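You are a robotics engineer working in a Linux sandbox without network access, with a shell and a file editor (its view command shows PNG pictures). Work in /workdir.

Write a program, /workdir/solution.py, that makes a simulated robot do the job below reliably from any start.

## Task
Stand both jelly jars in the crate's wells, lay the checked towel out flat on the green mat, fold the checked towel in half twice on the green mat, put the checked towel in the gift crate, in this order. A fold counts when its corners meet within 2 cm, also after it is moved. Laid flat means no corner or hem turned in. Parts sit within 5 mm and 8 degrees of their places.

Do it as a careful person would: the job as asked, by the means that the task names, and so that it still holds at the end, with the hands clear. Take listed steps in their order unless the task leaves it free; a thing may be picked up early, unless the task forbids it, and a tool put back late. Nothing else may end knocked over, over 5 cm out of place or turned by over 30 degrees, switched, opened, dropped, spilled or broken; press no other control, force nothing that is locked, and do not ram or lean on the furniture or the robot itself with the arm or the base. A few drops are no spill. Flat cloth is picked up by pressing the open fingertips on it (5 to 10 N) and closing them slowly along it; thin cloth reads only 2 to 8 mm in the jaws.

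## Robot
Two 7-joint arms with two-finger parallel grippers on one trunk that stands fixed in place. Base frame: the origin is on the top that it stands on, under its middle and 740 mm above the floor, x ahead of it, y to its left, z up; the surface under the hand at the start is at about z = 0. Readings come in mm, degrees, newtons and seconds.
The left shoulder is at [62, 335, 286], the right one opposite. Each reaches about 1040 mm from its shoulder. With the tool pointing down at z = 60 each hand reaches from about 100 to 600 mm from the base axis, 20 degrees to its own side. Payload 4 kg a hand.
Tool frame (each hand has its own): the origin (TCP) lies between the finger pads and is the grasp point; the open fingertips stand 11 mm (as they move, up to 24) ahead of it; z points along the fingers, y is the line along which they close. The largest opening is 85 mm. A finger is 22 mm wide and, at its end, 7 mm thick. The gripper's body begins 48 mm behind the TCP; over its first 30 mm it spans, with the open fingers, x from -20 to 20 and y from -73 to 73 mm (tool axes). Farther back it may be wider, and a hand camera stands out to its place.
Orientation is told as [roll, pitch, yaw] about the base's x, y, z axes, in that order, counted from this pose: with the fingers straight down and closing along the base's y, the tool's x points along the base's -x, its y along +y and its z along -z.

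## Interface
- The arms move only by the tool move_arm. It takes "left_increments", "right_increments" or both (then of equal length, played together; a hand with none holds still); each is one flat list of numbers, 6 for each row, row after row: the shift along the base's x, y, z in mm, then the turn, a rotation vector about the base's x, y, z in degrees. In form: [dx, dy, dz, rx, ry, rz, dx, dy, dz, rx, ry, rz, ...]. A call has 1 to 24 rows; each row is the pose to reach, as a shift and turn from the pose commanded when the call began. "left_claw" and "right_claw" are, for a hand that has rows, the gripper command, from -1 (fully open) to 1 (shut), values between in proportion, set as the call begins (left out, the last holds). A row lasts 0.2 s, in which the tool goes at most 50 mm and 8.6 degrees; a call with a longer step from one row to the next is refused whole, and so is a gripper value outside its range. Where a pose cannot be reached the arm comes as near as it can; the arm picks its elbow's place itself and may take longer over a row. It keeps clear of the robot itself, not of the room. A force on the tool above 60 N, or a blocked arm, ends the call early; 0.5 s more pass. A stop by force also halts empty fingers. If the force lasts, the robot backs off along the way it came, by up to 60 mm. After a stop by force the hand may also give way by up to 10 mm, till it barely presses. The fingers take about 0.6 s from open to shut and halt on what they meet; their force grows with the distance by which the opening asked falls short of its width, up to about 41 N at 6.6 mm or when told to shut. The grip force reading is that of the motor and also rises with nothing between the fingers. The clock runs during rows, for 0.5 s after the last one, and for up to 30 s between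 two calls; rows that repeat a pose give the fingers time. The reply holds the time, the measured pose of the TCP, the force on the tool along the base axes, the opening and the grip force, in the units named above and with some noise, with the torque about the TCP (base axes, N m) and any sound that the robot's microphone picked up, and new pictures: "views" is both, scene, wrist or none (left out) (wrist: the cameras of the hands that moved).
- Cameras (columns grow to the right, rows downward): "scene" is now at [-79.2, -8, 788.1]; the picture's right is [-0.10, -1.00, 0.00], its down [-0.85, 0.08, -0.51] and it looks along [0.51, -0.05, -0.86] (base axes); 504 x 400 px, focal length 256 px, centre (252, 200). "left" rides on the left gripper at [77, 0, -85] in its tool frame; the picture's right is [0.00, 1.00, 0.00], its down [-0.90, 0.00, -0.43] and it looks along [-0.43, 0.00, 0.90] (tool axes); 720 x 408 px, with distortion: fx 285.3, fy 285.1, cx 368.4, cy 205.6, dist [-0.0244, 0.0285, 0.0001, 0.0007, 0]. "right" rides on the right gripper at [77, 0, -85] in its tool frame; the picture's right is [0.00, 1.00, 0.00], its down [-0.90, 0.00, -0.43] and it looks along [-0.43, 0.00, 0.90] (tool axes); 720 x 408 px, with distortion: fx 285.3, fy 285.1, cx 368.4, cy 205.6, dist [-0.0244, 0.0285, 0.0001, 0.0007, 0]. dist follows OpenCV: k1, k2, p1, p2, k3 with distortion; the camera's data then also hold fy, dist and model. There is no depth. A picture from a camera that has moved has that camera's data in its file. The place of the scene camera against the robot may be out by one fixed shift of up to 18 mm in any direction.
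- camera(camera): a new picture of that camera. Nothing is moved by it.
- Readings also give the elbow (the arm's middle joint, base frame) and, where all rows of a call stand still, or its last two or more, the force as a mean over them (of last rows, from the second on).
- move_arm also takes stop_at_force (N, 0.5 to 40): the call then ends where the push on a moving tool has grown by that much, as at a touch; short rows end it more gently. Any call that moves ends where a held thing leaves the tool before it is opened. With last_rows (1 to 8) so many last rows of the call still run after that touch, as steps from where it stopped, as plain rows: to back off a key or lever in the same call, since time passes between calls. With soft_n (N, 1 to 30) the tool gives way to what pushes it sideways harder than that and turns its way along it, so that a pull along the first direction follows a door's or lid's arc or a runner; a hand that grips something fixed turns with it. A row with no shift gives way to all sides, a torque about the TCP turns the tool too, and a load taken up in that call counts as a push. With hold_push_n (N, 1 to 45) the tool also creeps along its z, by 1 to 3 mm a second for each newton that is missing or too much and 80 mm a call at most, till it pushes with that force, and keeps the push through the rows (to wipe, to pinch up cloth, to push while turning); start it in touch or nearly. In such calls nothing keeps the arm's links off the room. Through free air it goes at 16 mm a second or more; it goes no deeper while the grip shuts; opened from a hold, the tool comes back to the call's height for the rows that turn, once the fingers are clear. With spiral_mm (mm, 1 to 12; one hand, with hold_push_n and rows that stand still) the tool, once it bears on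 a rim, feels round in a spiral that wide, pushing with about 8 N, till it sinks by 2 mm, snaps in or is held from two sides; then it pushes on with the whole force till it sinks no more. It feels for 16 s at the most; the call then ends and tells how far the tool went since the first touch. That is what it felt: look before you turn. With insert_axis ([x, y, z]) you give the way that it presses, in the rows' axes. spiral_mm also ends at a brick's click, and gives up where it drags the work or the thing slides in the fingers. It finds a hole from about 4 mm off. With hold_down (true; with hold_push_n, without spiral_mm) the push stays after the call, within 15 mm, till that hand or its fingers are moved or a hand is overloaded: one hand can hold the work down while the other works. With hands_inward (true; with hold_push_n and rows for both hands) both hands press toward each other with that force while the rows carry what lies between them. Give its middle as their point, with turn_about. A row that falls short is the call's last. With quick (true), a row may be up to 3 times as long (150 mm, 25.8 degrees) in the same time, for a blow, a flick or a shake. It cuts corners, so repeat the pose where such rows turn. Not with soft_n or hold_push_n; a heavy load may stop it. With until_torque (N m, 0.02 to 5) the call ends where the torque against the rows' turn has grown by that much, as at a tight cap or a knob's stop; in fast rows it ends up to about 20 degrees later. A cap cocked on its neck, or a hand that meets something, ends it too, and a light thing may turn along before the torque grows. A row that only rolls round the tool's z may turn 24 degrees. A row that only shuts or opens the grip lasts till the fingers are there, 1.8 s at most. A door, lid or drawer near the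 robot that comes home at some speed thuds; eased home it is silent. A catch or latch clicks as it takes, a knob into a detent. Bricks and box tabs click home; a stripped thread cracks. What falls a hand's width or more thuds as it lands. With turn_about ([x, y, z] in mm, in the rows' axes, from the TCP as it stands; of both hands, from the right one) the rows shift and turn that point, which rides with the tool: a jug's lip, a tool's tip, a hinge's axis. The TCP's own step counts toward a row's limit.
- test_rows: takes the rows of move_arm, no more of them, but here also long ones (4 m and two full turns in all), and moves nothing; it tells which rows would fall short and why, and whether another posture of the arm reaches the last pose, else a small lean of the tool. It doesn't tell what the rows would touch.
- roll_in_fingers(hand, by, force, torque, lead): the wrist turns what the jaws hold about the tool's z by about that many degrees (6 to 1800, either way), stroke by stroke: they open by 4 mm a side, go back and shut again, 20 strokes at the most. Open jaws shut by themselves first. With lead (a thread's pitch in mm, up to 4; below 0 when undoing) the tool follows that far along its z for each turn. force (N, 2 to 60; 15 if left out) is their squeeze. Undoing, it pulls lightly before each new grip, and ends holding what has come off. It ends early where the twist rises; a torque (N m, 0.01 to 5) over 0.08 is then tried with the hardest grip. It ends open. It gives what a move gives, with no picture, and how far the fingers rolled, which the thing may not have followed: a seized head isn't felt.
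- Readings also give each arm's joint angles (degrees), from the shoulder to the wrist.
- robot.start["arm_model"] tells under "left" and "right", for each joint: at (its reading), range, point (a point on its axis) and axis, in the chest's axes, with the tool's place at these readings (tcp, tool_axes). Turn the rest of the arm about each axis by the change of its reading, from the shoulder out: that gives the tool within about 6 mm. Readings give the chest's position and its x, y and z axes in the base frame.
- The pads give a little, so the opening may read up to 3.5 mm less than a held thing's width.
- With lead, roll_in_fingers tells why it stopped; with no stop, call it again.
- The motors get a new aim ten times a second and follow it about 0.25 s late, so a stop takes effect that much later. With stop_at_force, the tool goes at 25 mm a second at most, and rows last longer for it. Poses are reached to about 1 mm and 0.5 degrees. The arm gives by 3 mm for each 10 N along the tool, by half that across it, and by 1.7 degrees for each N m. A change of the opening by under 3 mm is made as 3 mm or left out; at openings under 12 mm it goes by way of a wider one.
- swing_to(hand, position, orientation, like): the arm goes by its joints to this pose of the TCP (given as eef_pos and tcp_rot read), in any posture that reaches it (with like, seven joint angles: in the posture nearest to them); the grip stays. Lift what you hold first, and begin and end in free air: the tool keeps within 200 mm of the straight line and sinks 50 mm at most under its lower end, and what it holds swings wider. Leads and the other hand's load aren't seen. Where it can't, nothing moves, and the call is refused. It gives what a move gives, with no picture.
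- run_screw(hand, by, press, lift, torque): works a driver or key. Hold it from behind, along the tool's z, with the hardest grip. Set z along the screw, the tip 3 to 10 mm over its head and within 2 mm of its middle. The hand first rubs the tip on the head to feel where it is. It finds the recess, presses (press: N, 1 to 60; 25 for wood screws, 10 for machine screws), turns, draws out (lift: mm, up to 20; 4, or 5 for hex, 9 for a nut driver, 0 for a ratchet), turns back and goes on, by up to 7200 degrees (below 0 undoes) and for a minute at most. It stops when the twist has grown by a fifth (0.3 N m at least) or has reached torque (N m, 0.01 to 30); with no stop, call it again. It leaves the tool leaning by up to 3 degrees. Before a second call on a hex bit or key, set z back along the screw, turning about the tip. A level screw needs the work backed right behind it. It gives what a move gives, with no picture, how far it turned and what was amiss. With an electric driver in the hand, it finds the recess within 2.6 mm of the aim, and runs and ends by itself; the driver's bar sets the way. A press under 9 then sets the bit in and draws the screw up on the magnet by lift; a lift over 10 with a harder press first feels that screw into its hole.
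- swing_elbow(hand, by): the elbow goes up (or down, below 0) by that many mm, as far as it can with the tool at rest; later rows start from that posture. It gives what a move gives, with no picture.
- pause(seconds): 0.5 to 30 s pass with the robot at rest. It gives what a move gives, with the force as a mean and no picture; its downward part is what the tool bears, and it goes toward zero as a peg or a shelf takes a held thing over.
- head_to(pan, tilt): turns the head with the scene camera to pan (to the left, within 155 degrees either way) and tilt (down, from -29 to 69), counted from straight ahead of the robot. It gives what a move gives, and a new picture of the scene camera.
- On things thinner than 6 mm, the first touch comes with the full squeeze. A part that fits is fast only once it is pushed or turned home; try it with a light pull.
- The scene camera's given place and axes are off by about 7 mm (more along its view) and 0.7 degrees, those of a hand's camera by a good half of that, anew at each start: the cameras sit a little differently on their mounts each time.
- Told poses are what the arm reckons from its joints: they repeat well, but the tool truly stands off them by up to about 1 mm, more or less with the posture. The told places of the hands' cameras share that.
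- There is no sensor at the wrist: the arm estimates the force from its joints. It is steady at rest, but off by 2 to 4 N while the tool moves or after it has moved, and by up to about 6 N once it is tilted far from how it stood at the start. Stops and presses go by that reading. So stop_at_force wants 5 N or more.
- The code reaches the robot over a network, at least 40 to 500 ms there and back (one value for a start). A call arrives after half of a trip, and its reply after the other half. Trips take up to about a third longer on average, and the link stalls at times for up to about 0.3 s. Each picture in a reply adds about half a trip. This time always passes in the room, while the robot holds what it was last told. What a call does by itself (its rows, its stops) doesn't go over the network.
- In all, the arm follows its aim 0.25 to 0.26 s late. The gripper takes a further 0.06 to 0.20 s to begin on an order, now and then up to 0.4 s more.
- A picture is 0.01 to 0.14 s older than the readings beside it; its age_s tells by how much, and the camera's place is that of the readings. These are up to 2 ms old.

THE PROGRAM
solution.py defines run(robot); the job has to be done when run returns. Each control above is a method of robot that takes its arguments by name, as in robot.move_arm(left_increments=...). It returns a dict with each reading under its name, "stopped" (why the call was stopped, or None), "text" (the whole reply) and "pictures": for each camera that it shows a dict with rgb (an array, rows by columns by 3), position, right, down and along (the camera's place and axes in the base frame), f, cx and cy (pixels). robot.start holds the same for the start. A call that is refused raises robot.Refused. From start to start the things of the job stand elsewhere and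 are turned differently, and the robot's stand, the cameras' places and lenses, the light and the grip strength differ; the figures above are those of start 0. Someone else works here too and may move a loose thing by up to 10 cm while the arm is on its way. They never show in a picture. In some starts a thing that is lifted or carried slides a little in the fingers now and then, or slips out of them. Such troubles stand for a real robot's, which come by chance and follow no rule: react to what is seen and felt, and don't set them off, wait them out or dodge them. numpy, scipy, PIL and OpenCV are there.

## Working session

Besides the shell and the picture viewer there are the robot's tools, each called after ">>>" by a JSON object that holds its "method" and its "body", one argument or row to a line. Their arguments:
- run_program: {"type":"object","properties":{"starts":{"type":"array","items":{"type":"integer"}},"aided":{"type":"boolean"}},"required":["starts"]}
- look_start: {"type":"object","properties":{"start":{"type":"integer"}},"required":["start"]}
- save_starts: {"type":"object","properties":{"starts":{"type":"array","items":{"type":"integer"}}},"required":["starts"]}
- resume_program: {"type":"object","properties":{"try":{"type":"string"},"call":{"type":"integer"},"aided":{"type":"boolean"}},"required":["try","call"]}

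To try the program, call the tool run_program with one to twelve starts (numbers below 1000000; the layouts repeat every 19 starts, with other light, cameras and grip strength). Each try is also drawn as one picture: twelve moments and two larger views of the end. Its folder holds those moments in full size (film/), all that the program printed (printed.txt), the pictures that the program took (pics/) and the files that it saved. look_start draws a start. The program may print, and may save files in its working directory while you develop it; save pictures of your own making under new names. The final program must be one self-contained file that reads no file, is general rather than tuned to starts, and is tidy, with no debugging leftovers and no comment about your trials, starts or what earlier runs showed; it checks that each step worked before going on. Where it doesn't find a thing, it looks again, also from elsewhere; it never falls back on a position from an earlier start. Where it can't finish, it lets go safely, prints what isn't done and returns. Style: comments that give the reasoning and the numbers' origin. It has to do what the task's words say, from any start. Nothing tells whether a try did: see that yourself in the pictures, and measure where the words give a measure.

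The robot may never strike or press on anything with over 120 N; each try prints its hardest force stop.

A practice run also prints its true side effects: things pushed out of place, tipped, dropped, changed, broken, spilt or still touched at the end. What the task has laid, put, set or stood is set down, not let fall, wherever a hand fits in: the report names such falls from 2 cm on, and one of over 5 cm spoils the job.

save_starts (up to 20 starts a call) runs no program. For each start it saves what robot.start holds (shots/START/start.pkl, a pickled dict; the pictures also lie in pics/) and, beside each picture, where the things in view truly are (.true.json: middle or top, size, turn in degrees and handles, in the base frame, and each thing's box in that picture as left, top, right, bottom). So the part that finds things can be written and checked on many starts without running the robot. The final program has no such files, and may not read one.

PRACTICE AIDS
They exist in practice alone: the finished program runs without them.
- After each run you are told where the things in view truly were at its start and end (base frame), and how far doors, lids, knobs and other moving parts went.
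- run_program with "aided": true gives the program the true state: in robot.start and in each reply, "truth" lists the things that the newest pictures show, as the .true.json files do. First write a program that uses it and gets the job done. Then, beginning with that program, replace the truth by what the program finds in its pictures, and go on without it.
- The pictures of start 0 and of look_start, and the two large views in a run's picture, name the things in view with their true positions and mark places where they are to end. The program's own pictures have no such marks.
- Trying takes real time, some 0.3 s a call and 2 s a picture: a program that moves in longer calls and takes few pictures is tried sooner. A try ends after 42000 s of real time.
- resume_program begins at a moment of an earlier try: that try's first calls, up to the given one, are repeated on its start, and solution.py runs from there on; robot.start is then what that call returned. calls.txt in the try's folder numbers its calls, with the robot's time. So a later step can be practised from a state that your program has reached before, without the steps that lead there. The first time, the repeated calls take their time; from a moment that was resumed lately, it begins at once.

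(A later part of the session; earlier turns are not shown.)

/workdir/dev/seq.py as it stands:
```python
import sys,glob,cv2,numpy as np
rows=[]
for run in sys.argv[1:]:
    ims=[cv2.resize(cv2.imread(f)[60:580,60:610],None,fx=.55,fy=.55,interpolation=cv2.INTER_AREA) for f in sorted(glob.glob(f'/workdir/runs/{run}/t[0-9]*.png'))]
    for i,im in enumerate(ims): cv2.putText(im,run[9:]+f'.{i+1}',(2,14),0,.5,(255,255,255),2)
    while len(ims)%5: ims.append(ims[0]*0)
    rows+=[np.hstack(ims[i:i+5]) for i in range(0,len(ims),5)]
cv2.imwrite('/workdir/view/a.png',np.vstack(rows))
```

>>> {"method": "run_program", "body": {
  "starts": [0,1,2,3,4,5,7,9,10,11,14,18],
  "aided": true
}}

```text
start 0: the program ran to its end; ended at 403 s after 146 calls; force stops 0; side effects: none; picture: runs/037_start0/film.png
truly, at the start (base frame, mm): cactus jelly jar middle [569.0, 264.0, 41.0], turned -40.0 degrees; cactus jelly jar middle [441.0, 357.0, 41.0], turned 64.0 degrees; checked towel middle [578.0, -309.0, 25.0], its own corners [[684.0, -408.0, 25.0], [593.0, -399.0, 1.0], [488.0, -209.0, 1.0], [617.0, -369.0, 46.0]], 19% lying open; green mat top [285.0, -220.0, 2.0], turned 90.0 degrees; gift crate top [269.0, 185.0, 5.0], turned 90.0 degrees; gift crate middle [303.0, 185.0, 20.0], turned 90.0 degrees
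truly, at the end (base frame, mm): cactus jelly jar middle [569.0, 264.0, 41.0], turned -40.0 degrees; cactus jelly jar middle [441.0, 357.0, 41.0], turned 64.0 degrees; checked towel middle [452.0, -214.0, 4.0], its own corners [[307.0, -1.0, 8.0], [584.0, -12.0, 3.0], [574.0, -425.0, 2.0], [316.0, -424.0, 11.0]], 89% lying open; green mat top [285.0, -220.0, 2.0], turned 90.0 degrees; gift crate top [269.0, 185.0, 5.0], turned 90.0 degrees; gift crate middle [303.0, 185.0, 20.0], turned 90.0 degrees
k0 g0 page 11 | 0.19 | 0.58 | 0.50 | 0.51 | 0.59 | 0.75 | 0.58 | 0.79 | 0.91 | Not done: the towel does not lie flat | sim 403s wall 2950s

start 1: the program ran to its end; ended at 377 s after 127 calls; force stops 0; side effects: none; picture: runs/037_start1/film.png
truly, at the start (base frame, mm): cactus jelly jar middle [537.0, 324.0, 41.0], turned -132.0 degrees; cactus jelly jar middle [447.0, 370.0, 41.0], turned 177.0 degrees; checked towel middle [593.0, -257.0, 26.0], its own corners [[711.0, -332.0, 23.0], [637.0, -345.0, 1.0], [519.0, -190.0, 2.0], [674.0, -308.0, 37.0]], 19% lying open; green mat top [285.0, -220.0, 2.0], turned 90.0 degrees; gift crate top [269.0, 185.0, 5.0], turned 90.0 degrees; gift crate middle [303.0, 185.0, 20.0], turned 90.0 degrees
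truly, at the end (base frame, mm): cactus jelly jar middle [537.0, 324.0, 41.0], turned -132.0 degrees; cactus jelly jar middle [447.0, 370.0, 41.0], turned 177.0 degrees; checked towel middle [350.0, -184.0, 3.0], its own corners [[164.0, -1.0, 5.0], [444.0, 56.0, 6.0], [538.0, -362.0, 3.0], [255.0, -425.0, 8.0]], 100% lying open; green mat top [285.0, -220.0, 2.0], turned 90.0 degrees; gift crate top [269.0, 185.0, 5.0], turned 90.0 degrees; gift crate middle [303.0, 185.0, 20.0], turned 90.0 degrees
k1 g1 page 3 | 0.18 | 0.50 | 0.55 | 0.87 | 0.95 | 0.97 | 0.99 | 0.98 | 0.92 | Not done: the towel does not lie flat | sim 377s wall 2439s

start 2: the program ran to its end; ended at 334 s after 124 calls; force stops 0; side effects: none; picture: runs/037_start2/film.png
truly, at the start (base frame, mm): cactus jelly jar middle [558.0, 366.0, 41.0], turned 148.0 degrees; cactus jelly jar middle [370.0, 410.0, 41.0], turned -112.0 degrees; checked towel middle [608.0, -293.0, 25.0], its own corners [[690.0, -415.0, 14.0], [601.0, -389.0, 12.0], [572.0, -209.0, 4.0], [649.0, -346.0, 46.0]], 19% lying open; green mat top [285.0, -220.0, 2.0], turned 90.0 degrees; gift crate top [269.0, 185.0, 5.0], turned 90.0 degrees; gift crate middle [303.0, 185.0, 20.0], turned 90.0 degrees
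truly, at the end (base frame, mm): cactus jelly jar middle [558.0, 366.0, 41.0], turned 148.0 degrees; cactus jelly jar middle [370.0, 410.0, 41.0], turned -112.0 degrees; checked towel middle [320.0, -206.0, 3.0], its own corners [[473.0, -414.0, 3.0], [183.0, -426.0, 3.0], [162.0, 2.0, 7.0], [451.0, 12.0, 6.0]], 100% lying open; green mat top [285.0, -220.0, 2.0], turned 90.0 degrees; gift crate top [269.0, 185.0, 5.0], turned 90.0 degrees; gift crate middle [303.0, 185.0, 20.0], turned 90.0 degrees
k2 g2 page 11 | 0.18 | 0.66 | 0.94 | 0.96 | 0.95 | 0.86 | 0.97 | 1.00 | 0.97 | Not done: the towel does not lie flat | sim 334s wall 2245s

start 3: the program ran to its end; ended at 267 s after 101 calls; force stops 0; side effects: none; picture: runs/037_start3/film.png
truly, at the start (base frame, mm): cactus jelly jar middle [414.0, 348.0, 41.0], turned -21.0 degrees; cactus jelly jar middle [305.0, 411.0, 41.0], turned -103.0 degrees; checked towel middle [564.0, -214.0, 24.0], its own corners [[678.0, -309.0, 15.0], [581.0, -306.0, 11.0], [468.0, -123.0, 3.0], [620.0, -260.0, 58.0]], 20% lying open; green mat top [285.0, -220.0, 2.0], turned 90.0 degrees; gift crate top [269.0, 185.0, 5.0], turned 90.0 degrees; gift crate middle [303.0, 185.0, 20.0], turned 90.0 degrees
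truly, at the end (base frame, mm): cactus jelly jar middle [414.0, 348.0, 41.0], turned -21.0 degrees; cactus jelly jar middle [305.0, 411.0, 41.0], turned -103.0 degrees; checked towel middle [275.0, 178.0, 9.0], its own corners [[379.0, 116.0, 7.0], [378.0, 117.0, 13.0], [391.0, 134.0, 7.0], [374.0, 123.0, 15.0]], 26% lying open; green mat top [285.0, -220.0, 2.0], turned 90.0 degrees; gift crate top [269.0, 185.0, 5.0], turned 90.0 degrees; gift crate middle [303.0, 185.0, 20.0], turned 90.0 degrees; press lever middle [190.0, 530.0, 25.0], turned 180.0 degrees; press lid middle [348.0, 565.0, 21.0], turned 90.0 degrees
k3 g0 page 3 | 0.20 | 0.55 | 0.79 | 0.92 | 0.98 | 0.24[10,21,6,22] | END 22 | sim 266s wall 2133s

start 4: the program ran to its end; ended at 348 s after 134 calls; force stops 0; side effects: none; picture: runs/037_start4/film.png
truly, at the start (base frame, mm): cactus jelly jar middle [558.0, 291.0, 41.0], turned 145.0 degrees; cactus jelly jar middle [402.0, 381.0, 41.0], turned -11.0 degrees; checked towel middle [635.0, -311.0, 22.0], its own corners [[726.0, -433.0, 18.0], [639.0, -435.0, 1.0], [592.0, -214.0, 1.0], [697.0, -307.0, 3.0]], 21% lying open; green mat top [285.0, -270.0, 2.0], turned 90.0 degrees; gift crate top [269.0, 135.0, 5.0], turned 90.0 degrees; gift crate middle [303.0, 135.0, 20.0], turned 90.0 degrees
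truly, at the end (base frame, mm): cactus jelly jar middle [402.0, 381.0, 41.0], turned -11.0 degrees; checked towel middle [260.0, 131.0, 10.0], its own corners [[356.0, 75.0, 12.0], [339.0, 50.0, 14.0], [354.0, 50.0, 6.0], [355.0, 49.0, 9.0]], 26% lying open; green mat top [285.0, -270.0, 2.0], turned 90.0 degrees; gift crate top [269.0, 135.0, 5.0], turned 90.0 degrees; gift crate middle [303.0, 135.0, 20.0], turned 90.0 degrees; press lever middle [190.0, 480.0, 25.0], turned 180.0 degrees; press lid middle [347.0, 515.0, 21.0], turned 90.0 degrees
k4 g1 page 11 | 0.20 | 0.51 | Trying the towel again: stopped in row 17 (left hand): the held thing left the tool; the commanded pose is now | 0.31 | 0.49 | 0.85 | 0.89 | 0.99 | 0.24[39,36,27,8] | END 30 | sim 348s wall 2656s

start 5: the program ran to its end; ended at 368 s after 136 calls; force stops 0; side effects: none; picture: runs/037_start5/film.png
truly, at the start (base frame, mm): cactus jelly jar middle [276.0, 435.0, 41.0], turned -103.0 degrees; cactus jelly jar middle [405.0, 373.0, 41.0], turned 177.0 degrees; checked towel middle [578.0, -328.0, 23.0], its own corners [[662.0, -442.0, 20.0], [566.0, -426.0, 1.0], [465.0, -234.0, 9.0], [634.0, -407.0, 37.0]], 21% lying open; green mat top [285.0, -220.0, 2.0], turned 90.0 degrees; gift crate top [269.0, 185.0, 5.0], turned 90.0 degrees; gift crate middle [303.0, 185.0, 20.0], turned 90.0 degrees
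truly, at the end (base frame, mm): cactus jelly jar middle [276.0, 435.0, 41.0], turned -103.0 degrees; cactus jelly jar middle [405.0, 373.0, 41.0], turned 177.0 degrees; checked towel middle [448.0, -211.0, 3.0], its own corners [[582.0, -423.0, 1.0], [312.0, -420.0, 13.0], [307.0, 2.0, 3.0], [579.0, -6.0, 1.0]], 96% lying open; green mat top [285.0, -220.0, 2.0], turned 90.0 degrees; gift crate top [269.0, 185.0, 5.0], turned 90.0 degrees; gift crate middle [303.0, 185.0, 20.0], turned 90.0 degrees
k5 g2 page 3 | 0.21 | Trying the towel again: the towel slipped from the fingers | 0.38 | 0.51 | 0.86 | 0.91 | 0.99 | 0.96 | 0.96 | 0.90 | Not done: the towel does not lie flat | sim 368s wall 2645s

start 7: the program ran to its end; ended at 251 s after 98 calls; force stops 0; side effects: none; picture: runs/037_start7/film.png
truly, at the start (base frame, mm): cactus jelly jar middle [473.0, 343.0, 41.0], turned 130.0 degrees; cactus jelly jar middle [281.0, 343.0, 41.0], turned -121.0 degrees; checked towel middle [612.0, -312.0, 19.0], its own corners [[735.0, -411.0, 16.0], [636.0, -414.0, 5.0], [522.0, -248.0, 1.0], [665.0, -242.0, 24.0]], 22% lying open; green mat top [285.0, -270.0, 2.0], turned 90.0 degrees; gift crate top [269.0, 135.0, 5.0], turned 90.0 degrees; gift crate middle [303.0, 135.0, 20.0], turned 90.0 degrees
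truly, at the end (base frame, mm): cactus jelly jar middle [473.0, 343.0, 41.0], turned 130.0 degrees; cactus jelly jar middle [281.0, 343.0, 41.0], turned -121.0 degrees; checked towel middle [273.0, 130.0, 10.0], its own corners [[378.0, 64.0, 6.0], [385.0, 78.0, 10.0], [383.0, 76.0, 10.0], [360.0, 62.0, 8.0]], 25% lying open; green mat top [285.0, -270.0, 2.0], turned 90.0 degrees; gift crate top [269.0, 135.0, 5.0], turned 90.0 degrees; gift crate middle [303.0, 135.0, 20.0], turned 90.0 degrees; press lever middle [190.0, 480.0, 25.0], turned 180.0 degrees; press lid middle [348.0, 515.0, 21.0], turned 90.0 degrees
k7 g1 page 11 | 0.23 | 0.63 | 0.86 | 0.89 | 0.98 | 0.25[25,7,3,31] | END 30 | sim 251s wall 1910s

start 9: the program ran to its end; ended at 384 s after 127 calls; force stops 0; side effects: none; picture: runs/037_start9/film.png
truly, at the start (base frame, mm): cactus jelly jar middle [477.0, 364.0, 41.0], turned 172.0 degrees; cactus jelly jar middle [311.0, 368.0, 41.0], turned -85.0 degrees; checked towel middle [553.0, -285.0, 24.0], its own corners [[637.0, -416.0, 14.0], [543.0, -401.0, 1.0], [442.0, -173.0, 3.0], [610.0, -253.0, 54.0]], 23% lying open; green mat top [285.0, -220.0, 2.0], turned 90.0 degrees; gift crate top [269.0, 185.0, 5.0], turned 90.0 degrees; gift crate middle [303.0, 185.0, 20.0], turned 90.0 degrees
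truly, at the end (base frame, mm): cactus jelly jar middle [477.0, 364.0, 41.0], turned 172.0 degrees; cactus jelly jar middle [311.0, 368.0, 41.0], turned -85.0 degrees; checked towel middle [450.0, -218.0, 4.0], its own corners [[586.0, -420.0, 1.0], [314.0, -435.0, 8.0], [306.0, 0.0, 4.0], [592.0, -28.0, 1.0]], 89% lying open; green mat top [285.0, -220.0, 2.0], turned 90.0 degrees; gift crate top [269.0, 185.0, 5.0], turned 90.0 degrees; gift crate middle [303.0, 185.0, 20.0], turned 90.0 degrees
k9 g0 page 3 | 0.23 | 0.53 | 0.72 | 0.86 | 0.81 | 0.94 | 0.98 | 0.92 | 0.98 | Not done: the towel does not lie flat | sim 384s wall 2492s

start 10: the program ran to its end; ended at 265 s after 98 calls; force stops 0; side effects: none; picture: runs/037_start10/film.png
truly, at the start (base frame, mm): cactus jelly jar middle [503.0, 331.0, 41.0], turned -52.0 degrees; cactus jelly jar middle [343.0, 267.0, 41.0], turned 154.0 degrees; checked towel middle [579.0, -367.0, 21.0], its own corners [[683.0, -474.0, 15.0], [629.0, -474.0, 19.0], [497.0, -275.0, 1.0], [633.0, -388.0, 48.0]], 23% lying open; green mat top [285.0, -320.0, 2.0], turned 90.0 degrees; gift crate top [269.0, 85.0, 5.0], turned 90.0 degrees; gift crate middle [303.0, 85.0, 20.0], turned 90.0 degrees
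truly, at the end (base frame, mm): cactus jelly jar middle [503.0, 331.0, 41.0], turned -52.0 degrees; cactus jelly jar middle [343.0, 267.0, 41.0], turned 154.0 degrees; checked towel middle [277.0, 76.0, 10.0], its own corners [[381.0, 10.0, 6.0], [387.0, 21.0, 7.0], [386.0, 19.0, 8.0], [368.0, 13.0, 17.0]], 25% lying open; green mat top [285.0, -320.0, 2.0], turned 90.0 degrees; gift crate top [269.0, 85.0, 5.0], turned 90.0 degrees; gift crate middle [303.0, 85.0, 20.0], turned 90.0 degrees; press lever middle [190.0, 430.0, 25.0], turned 180.0 degrees; press lid middle [347.0, 465.0, 21.0], turned 90.0 degrees
k10 g1 page 11 | 0.22 | 0.56 | 0.84 | 0.90 | 0.99 | 0.25[22,1,4,22] | END 23 | sim 264s wall 2035s

start 11: the program ran to its end; ended at 294 s after 117 calls; force stops 0; side effects: none; picture: runs/037_start11/film.png
truly, at the start (base frame, mm): cactus jelly jar middle [503.0, 233.0, 41.0], turned 82.0 degrees; cactus jelly jar middle [267.0, 314.0, 41.0], turned -141.0 degrees; checked towel middle [531.0, -277.0, 20.0], its own corners [[663.0, -339.0, 12.0], [572.0, -373.0, 1.0], [395.0, -270.0, 3.0], [617.0, -300.0, 25.0]], 23% lying open; green mat top [235.0, -270.0, 2.0], turned 90.0 degrees; gift crate top [219.0, 135.0, 5.0], turned 90.0 degrees; gift crate middle [253.0, 135.0, 20.0], turned 90.0 degrees
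truly, at the end (base frame, mm): cactus jelly jar middle [503.0, 233.0, 41.0], turned 82.0 degrees; cactus jelly jar middle [267.0, 314.0, 41.0], turned -141.0 degrees; checked towel middle [330.0, -196.0, 9.0], its own corners [[409.0, -100.0, 3.0], [380.0, -140.0, 7.0], [349.0, -80.0, 4.0], [393.0, -96.0, 3.0]], 26% lying open; green mat top [235.0, -270.0, 2.0], turned 90.0 degrees; gift crate top [219.0, 135.0, 5.0], turned 90.0 degrees; gift crate middle [253.0, 135.0, 20.0], turned 90.0 degrees
k11 g2 page 3 | 0.23 | 0.55 | Trying the towel again: the towel slipped from the fingers | 0.36 | 0.42 | 0.77 | 0.96 | 0.98 | 0.25[16,68,50,47] | Not done: the arms cannot follow the fold | sim 294s wall 2340s

start 14: the program ran to its end; ended at 455 s after 151 calls; force stops 0; side effects: none; picture: runs/037_start14/film.png
truly, at the start (base frame, mm): cactus jelly jar middle [352.0, 363.0, 41.0], turned 134.0 degrees; cactus jelly jar middle [241.0, 369.0, 41.0], turned 99.0 degrees; checked towel middle [567.0, -307.0, 21.0], its own corners [[688.0, -391.0, 6.0], [610.0, -407.0, 1.0], [472.0, -226.0, 1.0], [613.0, -372.0, 38.0]], 21% lying open; green mat top [235.0, -270.0, 2.0], turned 90.0 degrees; gift crate top [219.0, 135.0, 5.0], turned 90.0 degrees; gift crate middle [253.0, 135.0, 20.0], turned 90.0 degrees
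truly, at the end (base frame, mm): cactus jelly jar middle [352.0, 363.0, 41.0], turned 134.0 degrees; cactus jelly jar middle [241.0, 369.0, 41.0], turned 99.0 degrees; checked towel middle [417.0, -160.0, 8.0], its own corners [[245.0, -296.0, 3.0], [310.0, -83.0, 3.0], [566.0, -22.0, 1.0], [541.0, -247.0, 3.0]], 65% lying open; green mat top [235.0, -270.0, 2.0], turned 90.0 degrees; gift crate top [219.0, 135.0, 5.0], turned 90.0 degrees; gift crate middle [253.0, 135.0, 20.0], turned 90.0 degrees
k14 g2 page 11 | 0.21 | 0.49 | 0.90 | 0.90 | 0.84 | Trying the towel again: stopped in row 3 (right hand): the held thing left the tool; the commanded pose is now | 0.37 | 0.31 | Trying the towel again: stopped in row 5 (left hand): the held thing left the tool; the commanded pose is now  | 0.33 | 0.41 | Not done: the towel does not lie flat | sim 455s wall 3295s

start 18: the program ran to its end; ended at 318 s after 119 calls; force stops 0; side effects: none; picture: runs/037_start18/film.png
truly, at the start (base frame, mm): cactus jelly jar middle [502.0, 362.0, 41.0], turned 11.0 degrees; cactus jelly jar middle [308.0, 383.0, 41.0], turned 7.0 degrees; checked towel middle [578.0, -341.0, 27.0], its own corners [[660.0, -450.0, 19.0], [568.0, -422.0, 4.0], [536.0, -258.0, 1.0], [565.0, -369.0, 61.0]], 18% lying open; green mat top [285.0, -220.0, 2.0], turned 90.0 degrees; gift crate top [269.0, 185.0, 5.0], turned 90.0 degrees; gift crate middle [303.0, 185.0, 20.0], turned 90.0 degrees
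truly, at the end (base frame, mm): cactus jelly jar middle [502.0, 362.0, 41.0], turned 11.0 degrees; cactus jelly jar middle [308.0, 383.0, 41.0], turned 7.0 degrees; checked towel middle [268.0, 179.0, 9.0], its own corners [[379.0, 122.0, 6.0], [364.0, 114.0, 15.0], [366.0, 101.0, 9.0], [365.0, 103.0, 14.0]], 27% lying open; green mat top [285.0, -220.0, 2.0], turned 90.0 degrees; gift crate top [269.0, 185.0, 5.0], turned 90.0 degrees; gift crate middle [303.0, 185.0, 20.0], turned 90.0 degrees; press lever middle [190.0, 530.0, 25.0], turned 180.0 degrees; press lid middle [348.0, 565.0, 21.0], turned 90.0 degrees
k18 g0 page 3 | 0.18 | 0.49 | 0.63 | 0.94 | 0.98 | 0.94 | 0.99 | 0.24[19,7,25,4] | END 25 | sim 318s wall 2373s
```

```bash
cd /workdir; python3 dev/lays.py 037_start{0,1,2,5,9,14,18} | cut -c1-150; python3 dev/seq.py 037_start{1,2,5}
```

```text
037_start0
 7 a0.19 192 [490 -210] 0 [692 -414] 0 t-49 w1 d436 [193,-132] sp222>413
 22 a0.58 885 [482 1] 0 [413 -341] 1 t7 w-1 d297 [84,-82] sp323>334
 37 a0.50 370 [330 21] 0 [539 -415] 0 t-22 w1 d297 [210,-104] sp428>431
 52 a0.51 847 [512 -8] 0 [380 -321] 1 t18 w-1 d297 [61,-102] sp316>322
 67 a0.59 x1 630 [349 -406] 0 [560 -419] 1 t-95 w-1 d436 [158,-163] sp168>178
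 85 a0.75 1000 [280 -266] 1 [603 -278] 1 t-87 w-1 d436 [159,-166] sp266>266
 101 a0.58 831 [525 30] 0 [481 -353] 1 t11 w1 d297 [108,-120] sp338>371
 116 a0.79 1063 [331 -59] 0 [371 -437] 1 t-10 w-1 d297 [101,-68] sp356>373
 131 a0.91 lack9,5,7,4 1922 [582 5] 1 [580 -421] 1 t0 w1F d297 [110,-111] sp364>379 ! not lie flat
037_start1
 6 a0.18 160 [516 -191] 0 [720 -334] 0 t-64 w1 d436 [187,-134] sp191>394
 25 a0.50 599 [497 36] 0 [404 -336] 1 t8 w-1 d297 [31,-108] sp347>365
 40 a0.55 639 [308 -396] 0.6 [569 -447] 1 t-79 w-1 d436 [173,-7] sp223>256
 56 a0.87 1467 [252 3] 0.5 [645 23] 1 t-94 w1F d297 [191,5] sp342>388
 71 a0.95 lack2,6,11,5 SLIDE
 80 a0.97 lack1,6,4,5 x1 1738 [456 28] 0.8 [505 -401] 1 t-7 w1F d297 [95,-82] sp398>407
 96 a0.99 lack2,5,2,3 SLIDE
 105 a0.98 lack3,7,2,6 1910 [439 68] 1 [550 -354] 1 t-15 w1F d297 [105,-76] sp400>406
 120 a0.92 lack3,1,5,5 SLIDE ! not lie flat
037_start2
 6 a0.18 161 [566 -207] 0 [695 -417] 0 t-39 w1 d436 [173,-155] sp186>379
 23 a0.66 1276 [524 67] 0 [354 -313] 1 t16 w-1 d297 [153,-67] sp335>344
 39 a0.94 lack16,14,4,7 1794 [588 -16] 1 [563 -445] 1 t2 w1F d297 [133,-145] sp324>345
 54 a0.96 lack9,13,10,7 SLIDE
 64 a0.95 lack6,9,7,7 1603 [162 -2] 1 [225 -418] 1 t-10 w-1 d297 [53,-46] sp327>359
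 80 a0.86 1944 [605 -15] 1 [593 -447] 1 t1 w1F d297 [132,-140] sp332>351
 95 a0.97 lack11,4,8,5 SLIDE
 102 a1.00 lack16,6,6,2 1961 [458 -4] 1 [460 -437] 1 t0 w1F d297 [132,-135] sp338>354
 117 a0.97 lack7,14,10,3 SLIDE ! not lie flat
037_start5
 6 a0.21 127 [564 -257] 0 [666 -447] 0 t-35 w1 d436 [176,-153] !the towel slipped from the fingers TRAIL
 24 a0.38 193 [371 -186] 1 [646 -46] 0 t-113 w1 d436 [110,-21] sp209>422
 41 a0.51 1117 [375 -273] 1 [664 -361] 1 t-73 w-1 d436 [115,-148] sp193>202
 59 a0.86 1455 [258 19] 0.5 [670 71] 1 t-99 w1F d297 [228,-40] sp309>337
 74 a0.91 lack7,8,42,8 SLIDE
 81 a0.99 lack2,12,14,6 1726 [452 2] 0.7 [461 -426] 1 t-1 w1F d297 [136,-133] sp328>344
 96 a0.96 lack7,6,33,7 SLIDE
 105 a0.96 lack4,9,14,10 1573 [165 -1] 1 [246 -427] 1 t-12 w-1 d297 [51,-37] sp332>350
 121 a0.90 1850 [580 9] 1 [606 -421] 1 t-2 w1F d297 [139,-131] sp335>352 ! not lie flat
037_start9
 6 a0.23 222 [441 -175] 0 [636 -420] 0 t-43 w1 d436 [196,-154] sp250>429
 21 a0.53 833 [590 26] 0 [347 -303] 1 t29 w-1 d297 [164,-100] sp343>367
 37 a0.72 1074 [530 -46] 0 [540 -422] 1 t4 w1 d297 [131,-111] sp323>334
 52 a0.86 1170 [298 -77] 0 [333 -425] 1 t-10 w-1 d297 [101,-66] sp324>361
 67 a0.81 1185 [588 -42] 0 [574 -425] 1 t7 w1 d297 [125,-108] sp339>354
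 82 a0.94 lack7,12,33,4 SLIDE
 89 a0.98 lack1,11,5,2 1894 [454 21] 1 [477 -409] 1 t-3 w1F d297 [117,-103] sp369>386
 105 a0.92 lack2,9,8,4 SLIDE
 112 a0.98 lack1,10,7,2 1745 [453 10] 0.8 [477 -417] 1 t-3 w1F d297 [113,-105] sp367>380 ! not lie flat
037_start14
 7 a0.21 170 [472 -228] 0 [693 -390] 0 t-60 w1 d436 [195,-127] sp212>384
 22 a0.49 796 [506 -15] 0 [406 -380] 1 t9 w-1 d297 [32,-68] sp315>327
 37 a0.90 1794 [587 -65] 1 [555 -497] 1 t4 w1F d297 [130,-141] sp332>350
 52 a0.90 1406 [591 -56] 1 [552 -465] 0.8 t7 w1F d297 [126,-133] sp327>346
 67 a0.84 1012 [590 -57] 1 [309 -82] 1 t85 w-1 d436 [137,-127] !row 3 (right hand): LEFT; the comm TRAIL
 85 a0.37 297 [342 -273] 0 [653 -258] 0 t-91 w-1 d436 [165,-134] sp278>340
 100 a0.31 309 [463 -99] 0 [387 -442] 0 t11 w1 d297 [113,-159] !row 5 (left hand): LEFT; the comma TRAIL
 117 a0.33 243 [299 -171] 0 [655 -234] 0 t-87 w1 d297 [246,8] sp321>376
 135 a0.41 632 [505 -43] 0 [397 -229] 1 t24 w-1 d436 [211,-70] sp142>142 ! not lie flat
037_start18
 6 a0.18 151 [475 -288] 0 [669 -454] 0 t-47 w1 d436 [70,-136] sp188>393
 24 a0.49 879 [581 22] 0 [380 -305] 1 t27 w-1 d297 [29,-97] sp334>375
 39 a0.63 1092 [463 -11] 0 [571 -370] 1 t-12 w1 d297 [136,-100] sp322>367
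 54 a0.94 lack3,12,14,4 SLIDE
 61 a0.98 lack1,11,8,2 1824 [453 -3] 0.8 [456 -431] 1 t0 w1F d297 [109,-108] sp370>389
 76 a0.94 lack2,7,16,7 SLIDE
 83 a0.99 lack2,8,6,2
 102 a0.24 lack3,2,8,1
```

View /workdir/view/a.png

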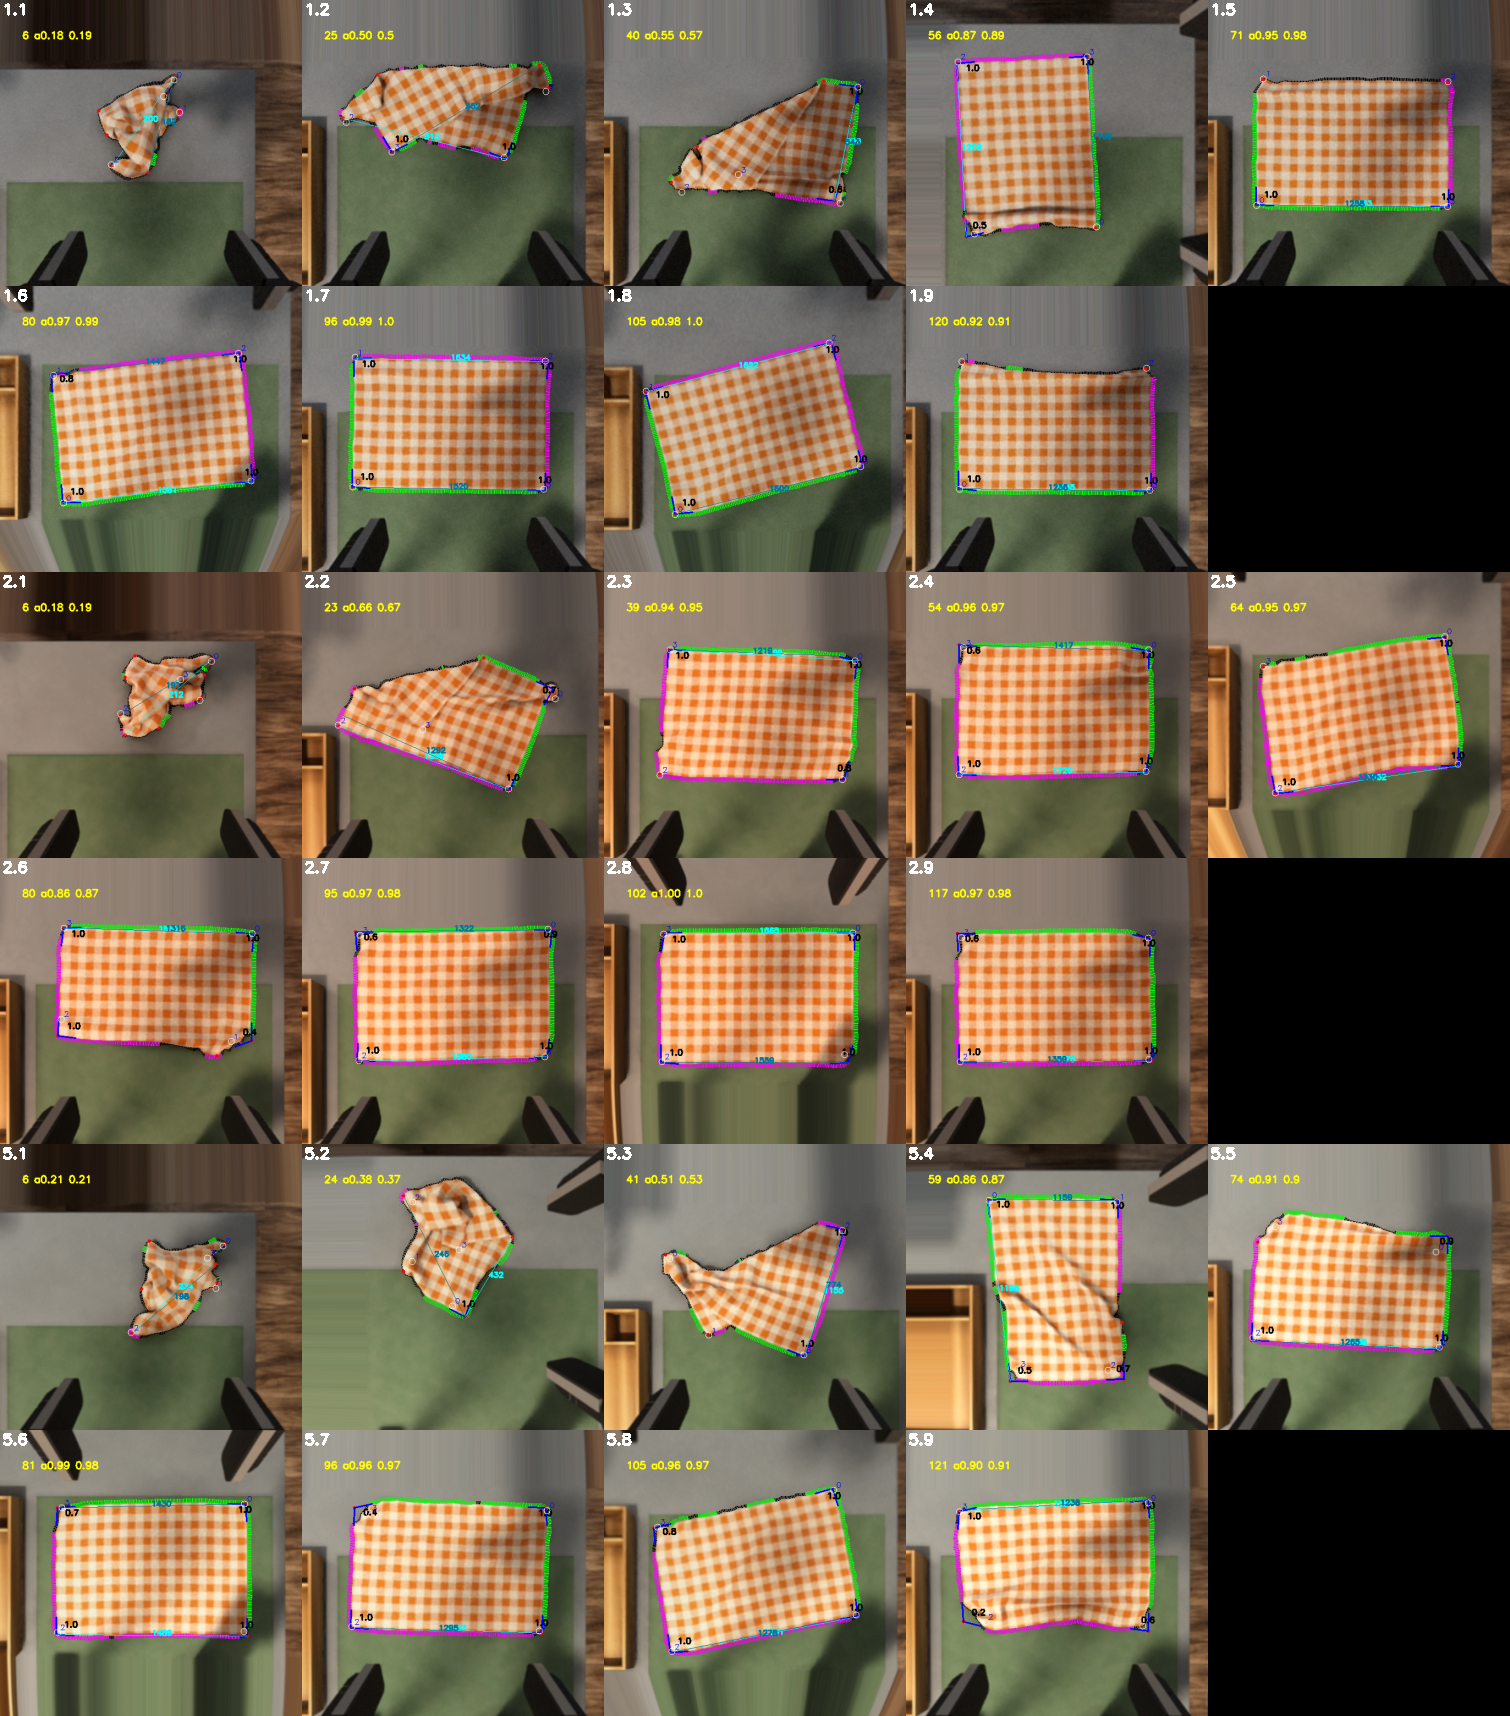

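```bash
cd /workdir; for r in 1 2 5 9 18 3 4 7 10 11; do echo == $r; grep -A1 "slide_home.*push" runs/037_start$r/log.txt | sed 's/  */ /g; s/q\[[^]]*\]//g; s/{.*}//; s/spread.slide_home//; s/d03.*//' | grep -v "^--" | paste - - | cut -c1-290; done; grep slide_home runs/037_start1/log.txt | head -8| sed 's/  */ /g' | cut -c1-260
```

```text
== 1
74  t 232.0  l:[191.7 -33.4 4.4 40.2 -0.5 0.3] F[4.6, -0.2, 5.5] w19.9  r:[ 188.8 -394.3 10.8 -40. 18.9 -15.9] F[0.5, 0.8, 1.0] w19.7 	 open 0.99 top 13.0 own [[167, -2, 8], [454, 22, 7], [504, -398, 4], [213, -427, 8]] 
99  t 297.9  l:[192. -32.7 4.5 40.1 -0.3 0.1] F[3.1, 2.2, 7.3] w20.4  r:[ 189.5 -394.8 12.8 -40.1 18.9 -15.9] F[2.2, 1.8, 5.1] w19.9 	 open 0.99 top 18.0 own [[168, 1, 6], [440, 67, 6], [551, -349, 4], [269, -421, 8]] 
123  t 366.7  l:[192.4 -33.2 4.3 40.2 -0.5 0.3] F[2.8, 1.5, 8.3] w20.4  r:[ 188. -394.2 10.1 -40.3 18.9 -16.3] F[0.1, 0.9, 1.2] w20.4 	 open 0.99 top 18.0 own [[169, 0, 8], [445, 55, 6], [538, -362, 3], [255, -425, 8]] 
== 2
57  t 164.5  l:[191.5 -33.5 4.5 40.1 -0.5 0.5] F[5.7, -0.6, 5.7] w20.0  r:[ 188.6 -391.2 11.8 -40.2 19.6 -16.7] F[1.2, -0.3, 0.2] w19.6 	 open 0.96 top 15.0 own [[519, -387, 1], [228, -417, 3], [168, 0, 3], [452, 25, 4]] 
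98  t 271.3  l:[191.6 -31.9 4.2 39.8 -0.1 0.4] F[3.4, 0.2, 5.8] w20.4  r:[ 189.6 -391.7 11.8 -40.2 18.8 -16.4] F[1.1, -0.7, 0.7] w20.0 	 open 0.99 top 15.0 own [[474, -424, 3], [179, -421, 3], [168, -2, 10], [458, 5, 4]] 
120  t 324.8  l:[191.4 -30.9 4.4 39.9 -0.2 0.4] F[6.3, -1.5, 6.1] w20.8  r:[ 187.7 -392.1 9. -39.8 19. -15.8] F[2.0, 1.0, 1.9] w19.6 	 open 1.0 top 10.0 own [[473, -414, 3], [181, -427, 3], [164, 1, 8], [451, 12, 6]] 
== 5
77  t 225.8  l:[191.5 -32.2 4.3 40.3 -0.3 0.3] F[3.6, 1.2, 7.3] w20.5  r:[ 188.6 -390.3 8.2 -39.8 19.5 -16.7] F[1.0, 1.1, 5.8] w20.0 	 open 0.99 top 15.0 own [[462, -423, 3], [172, -422, 15], [173, 3, 3], [453, -8, 3]] 
99  t 281.7  l:[192.4 -34.3 4.2 40. -0.7 0.2] F[3.3, 2.1, 6.6] w20.0  r:[ 188.4 -391. 8.1 -39.8 19.8 -17. ] F[-0.9, -1.0, 1.6] w19.5 	 open 0.97 top 15.0 own [[533, -371, 1], [249, -422, 12], [171, -1, 5], [449, 29, 3]] 
== 9
85  t 267.6  l:[191.8 -33.3 4.3 40. -0.4 -0. ] F[5.9, 0.5, 7.3] w20.9  r:[ 186.8 -392.4 9.3 -40.2 19.6 -16.6] F[0.8, -0.5, 0.7] w20.5 	 open 1.0 top 12.0 own [[476, -409, 4], [184, -424, 5], [164, 0, 4], [456, 17, 12]] 
108  t 334.1  l:[191.7 -32.1 4.2 40.1 -0.7 0.3] F[3.9, -0.6, 7.0] w20.5  r:[ 186.5 -393.3 9. -40. 19.9 -16.6] F[0.3, -0.6, 0.5] w19.6 	 open 1.0 top 10.0 own [[477, -417, 4], [184, -431, 6], [164, -3, 4], [455, 9, 4]] 
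== 18
57  t 167.3  l:[191.5 -35.7 4.1 40.2 -0.4 0.5] F[1.8, -0.5, 6.4] w20.0  r:[ 187.3 -388.1 7.7 -40.1 19.6 -16.6] F[1.4, 0.4, 1.0] w20.0 	 open 0.99 top 14.0 own [[455, -430, 3], [161, -425, 8], [164, -3, 3], [460, -7, 8]] 
79  t 223.9  l:[194.6 -32.3 4.1 40.2 -0.3 0.5] F[3.4, -0.7, 7.1] w20.4  r:[ 187.5 -392.6 7.8 -39.7 18.9 -15.9] F[1.5, 1.6, -1.1] w20.0 	 open 1.0 top 10.0 own [[456, -435, 3], [162, -430, 7], [170, -1, 3], [462, -6, 6]] 
== 3
61  t 174.4  l:[192.4 -32.2 4.6 39.9 -0.5 0.3] F[3.1, -0.7, 8.2] w20.5  r:[ 187.3 -391.8 7.6 -40. 19. -16.1] F[2.6, 1.9, -1.3] w19.5 	 open 0.99 top 12.0 own [[165, -7, 3], [460, -6, 7], [455, -432, 7], [164, -425, 9]] 
== 4
94  t 256.8  l:[191.9 -82.3 4.7 40.2 -0.6 0.2] F[4.5, -0.3, 8.5] w20.9  r:[ 189.5 -443.5 8.5 -40. 15.2 -12.6] F[0.5, -0.1, 0.3] w19.6 	 open 1.0 top 14.0 own [[463, -480, 4], [171, -476, 14], [166, -53, 3], [460, -51, 5]] 
== 7
58  t 161.0  l:[192.3 -83.4 3.8 39.9 -0.3 0.1] F[4.0, 0.4, 5.9] w19.9  r:[ 189.2 -441.5 8.2 -40. 15.2 -13. ] F[0.9, 1.7, 0.8] w19.9 	 open 1.0 top 16.0 own [[169, -56, 3], [461, -52, 7], [465, -482, 3], [169, -477, 4]] 
== 10
58  t 171.1  l:[ 192.6 -129.7 4.8 40.2 -0.4 0. ] F[4.2, -0.5, 7.6] w20.8  r:[ 189. -492.2 5.7 -39.9 9.9 -8.3] F[1.1, 0.3, 5.0] w20.4 	 open 0.99 top 16.0 own [[168, -106, 3], [463, -100, 3], [460, -534, 3], [168, -524, 12]] 
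== 11
92  t 238.2  l:[154.9 -84.9 4.2 40.3 -0.5 0.4] F[2.4, 0.9, 6.0] w20.3  r:[ 150.8 -438.7 7.7 -40.1 19. -16. ] F[1.8, 1.5, -1.7] w20.0 	 open 0.96 top 21.0 own [[122, -475, 10], [414, -472, 3], [422, -48, 3], [133, -56, 15]] 
72 spread.slide_home t 226.0 {'left_claw': 0.53, 'right_claw': 0.53} l:[325.8 -18.2 70. 40. 0.2 -0.1] F[-2.1, 2.2, -2.0] w19.7 q[ 20 44 -50 42 49] r:[ 326.2 -380. 69.9 -39.7 19.3 -15.7] F[-0.9, -0.4, 2.4] w19.7 q[-61 57 -69 37 113]
73 spread.slide_home t 227.5 l:[326.6 -18.6 7.4 40. 0.2 -0.1] F[-0.1, 0.7, 0.5] w19.7 q[ 23 50 -45 49 43] r:[ 325.2 -380.6 11.5 -40.1 18.9 -16.1] F[0.3, 0.9, -0.4] w19.7 q[-59 63 -63 45 110]
74 spread.slide_home t 232.0 {'hold_push_n': 7} l:[191.7 -33.4 4.4 40.2 -0.5 0.3] F[4.6, -0.2, 5.5] w19.9 q[ 42 45 -41 52 20] r:[ 188.8 -394.3 10.8 -40. 18.9 -15.9] F[0.5, 0.8, 1.0] w19.7 q[-74 57 -62 51 109]
75 spread.slide_home t 233.8 l:[189.1 -32.3 57.1 40. -0.2 0.2] F[-0.2, -0.3, -0.4] w19.7 q[ 37 40 -48 43 27] r:[ 188.6 -393.7 60.1 -40. 18.8 -15.8] F[0.4, 1.6, -0.8] w19.7 q[-79 51 -71 41 114]
97 spread.slide_home t 291.1 {'left_claw': 0.53, 'right_claw': 0.53} l:[335.5 -24.2 69.9 40.1 -0.2 -0.3] F[-0.9, -0.7, -0.4] w19.9 q[ 22 44 -47 40 51] r:[ 330.6 -386.3 69.5 -40. 19.1 -16.5] F[1.2, 1.0, 2.5] w19.9 q[-62 58 -69 38 113]
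98 spread.slide_home t 293.2 l:[335.4 -24. 8.1 40.2 0. 0.3] F[0.9, 1.7, -0.7] w19.9 q[ 25 49 -41 46 47] r:[ 331.3 -385.6 11.4 -40.1 19. -16. ] F[-0.8, -0.2, 3.7] w19.9 q[-59 63 -63 44 111]
99 spread.slide_home t 297.9 {'hold_push_n': 7} l:[192. -32.7 4.5 40.1 -0.3 0.1] F[3.1, 2.2, 7.3] w20.4 q[ 44 44 -37 48 24] r:[ 189.5 -394.8 12.8 -40.1 18.9 -15.9] F[2.2, 1.8, 5.1] w19.9 q[-74 57 -62 51 109]
100 spread.slide_home t 299.7 l:[189.2 -31.5 57.3 39.9 -0.1 0.1] F[0.3, -0.5, 0.1] w19.9 q[ 39 38 -45 40 30] r:[ 189.7 -394.3 59.8 -40.1 18.8 -15.8] F[-1.2, -0.4, 1.8] w19.9 q[-79 51 -70 41 114]
```

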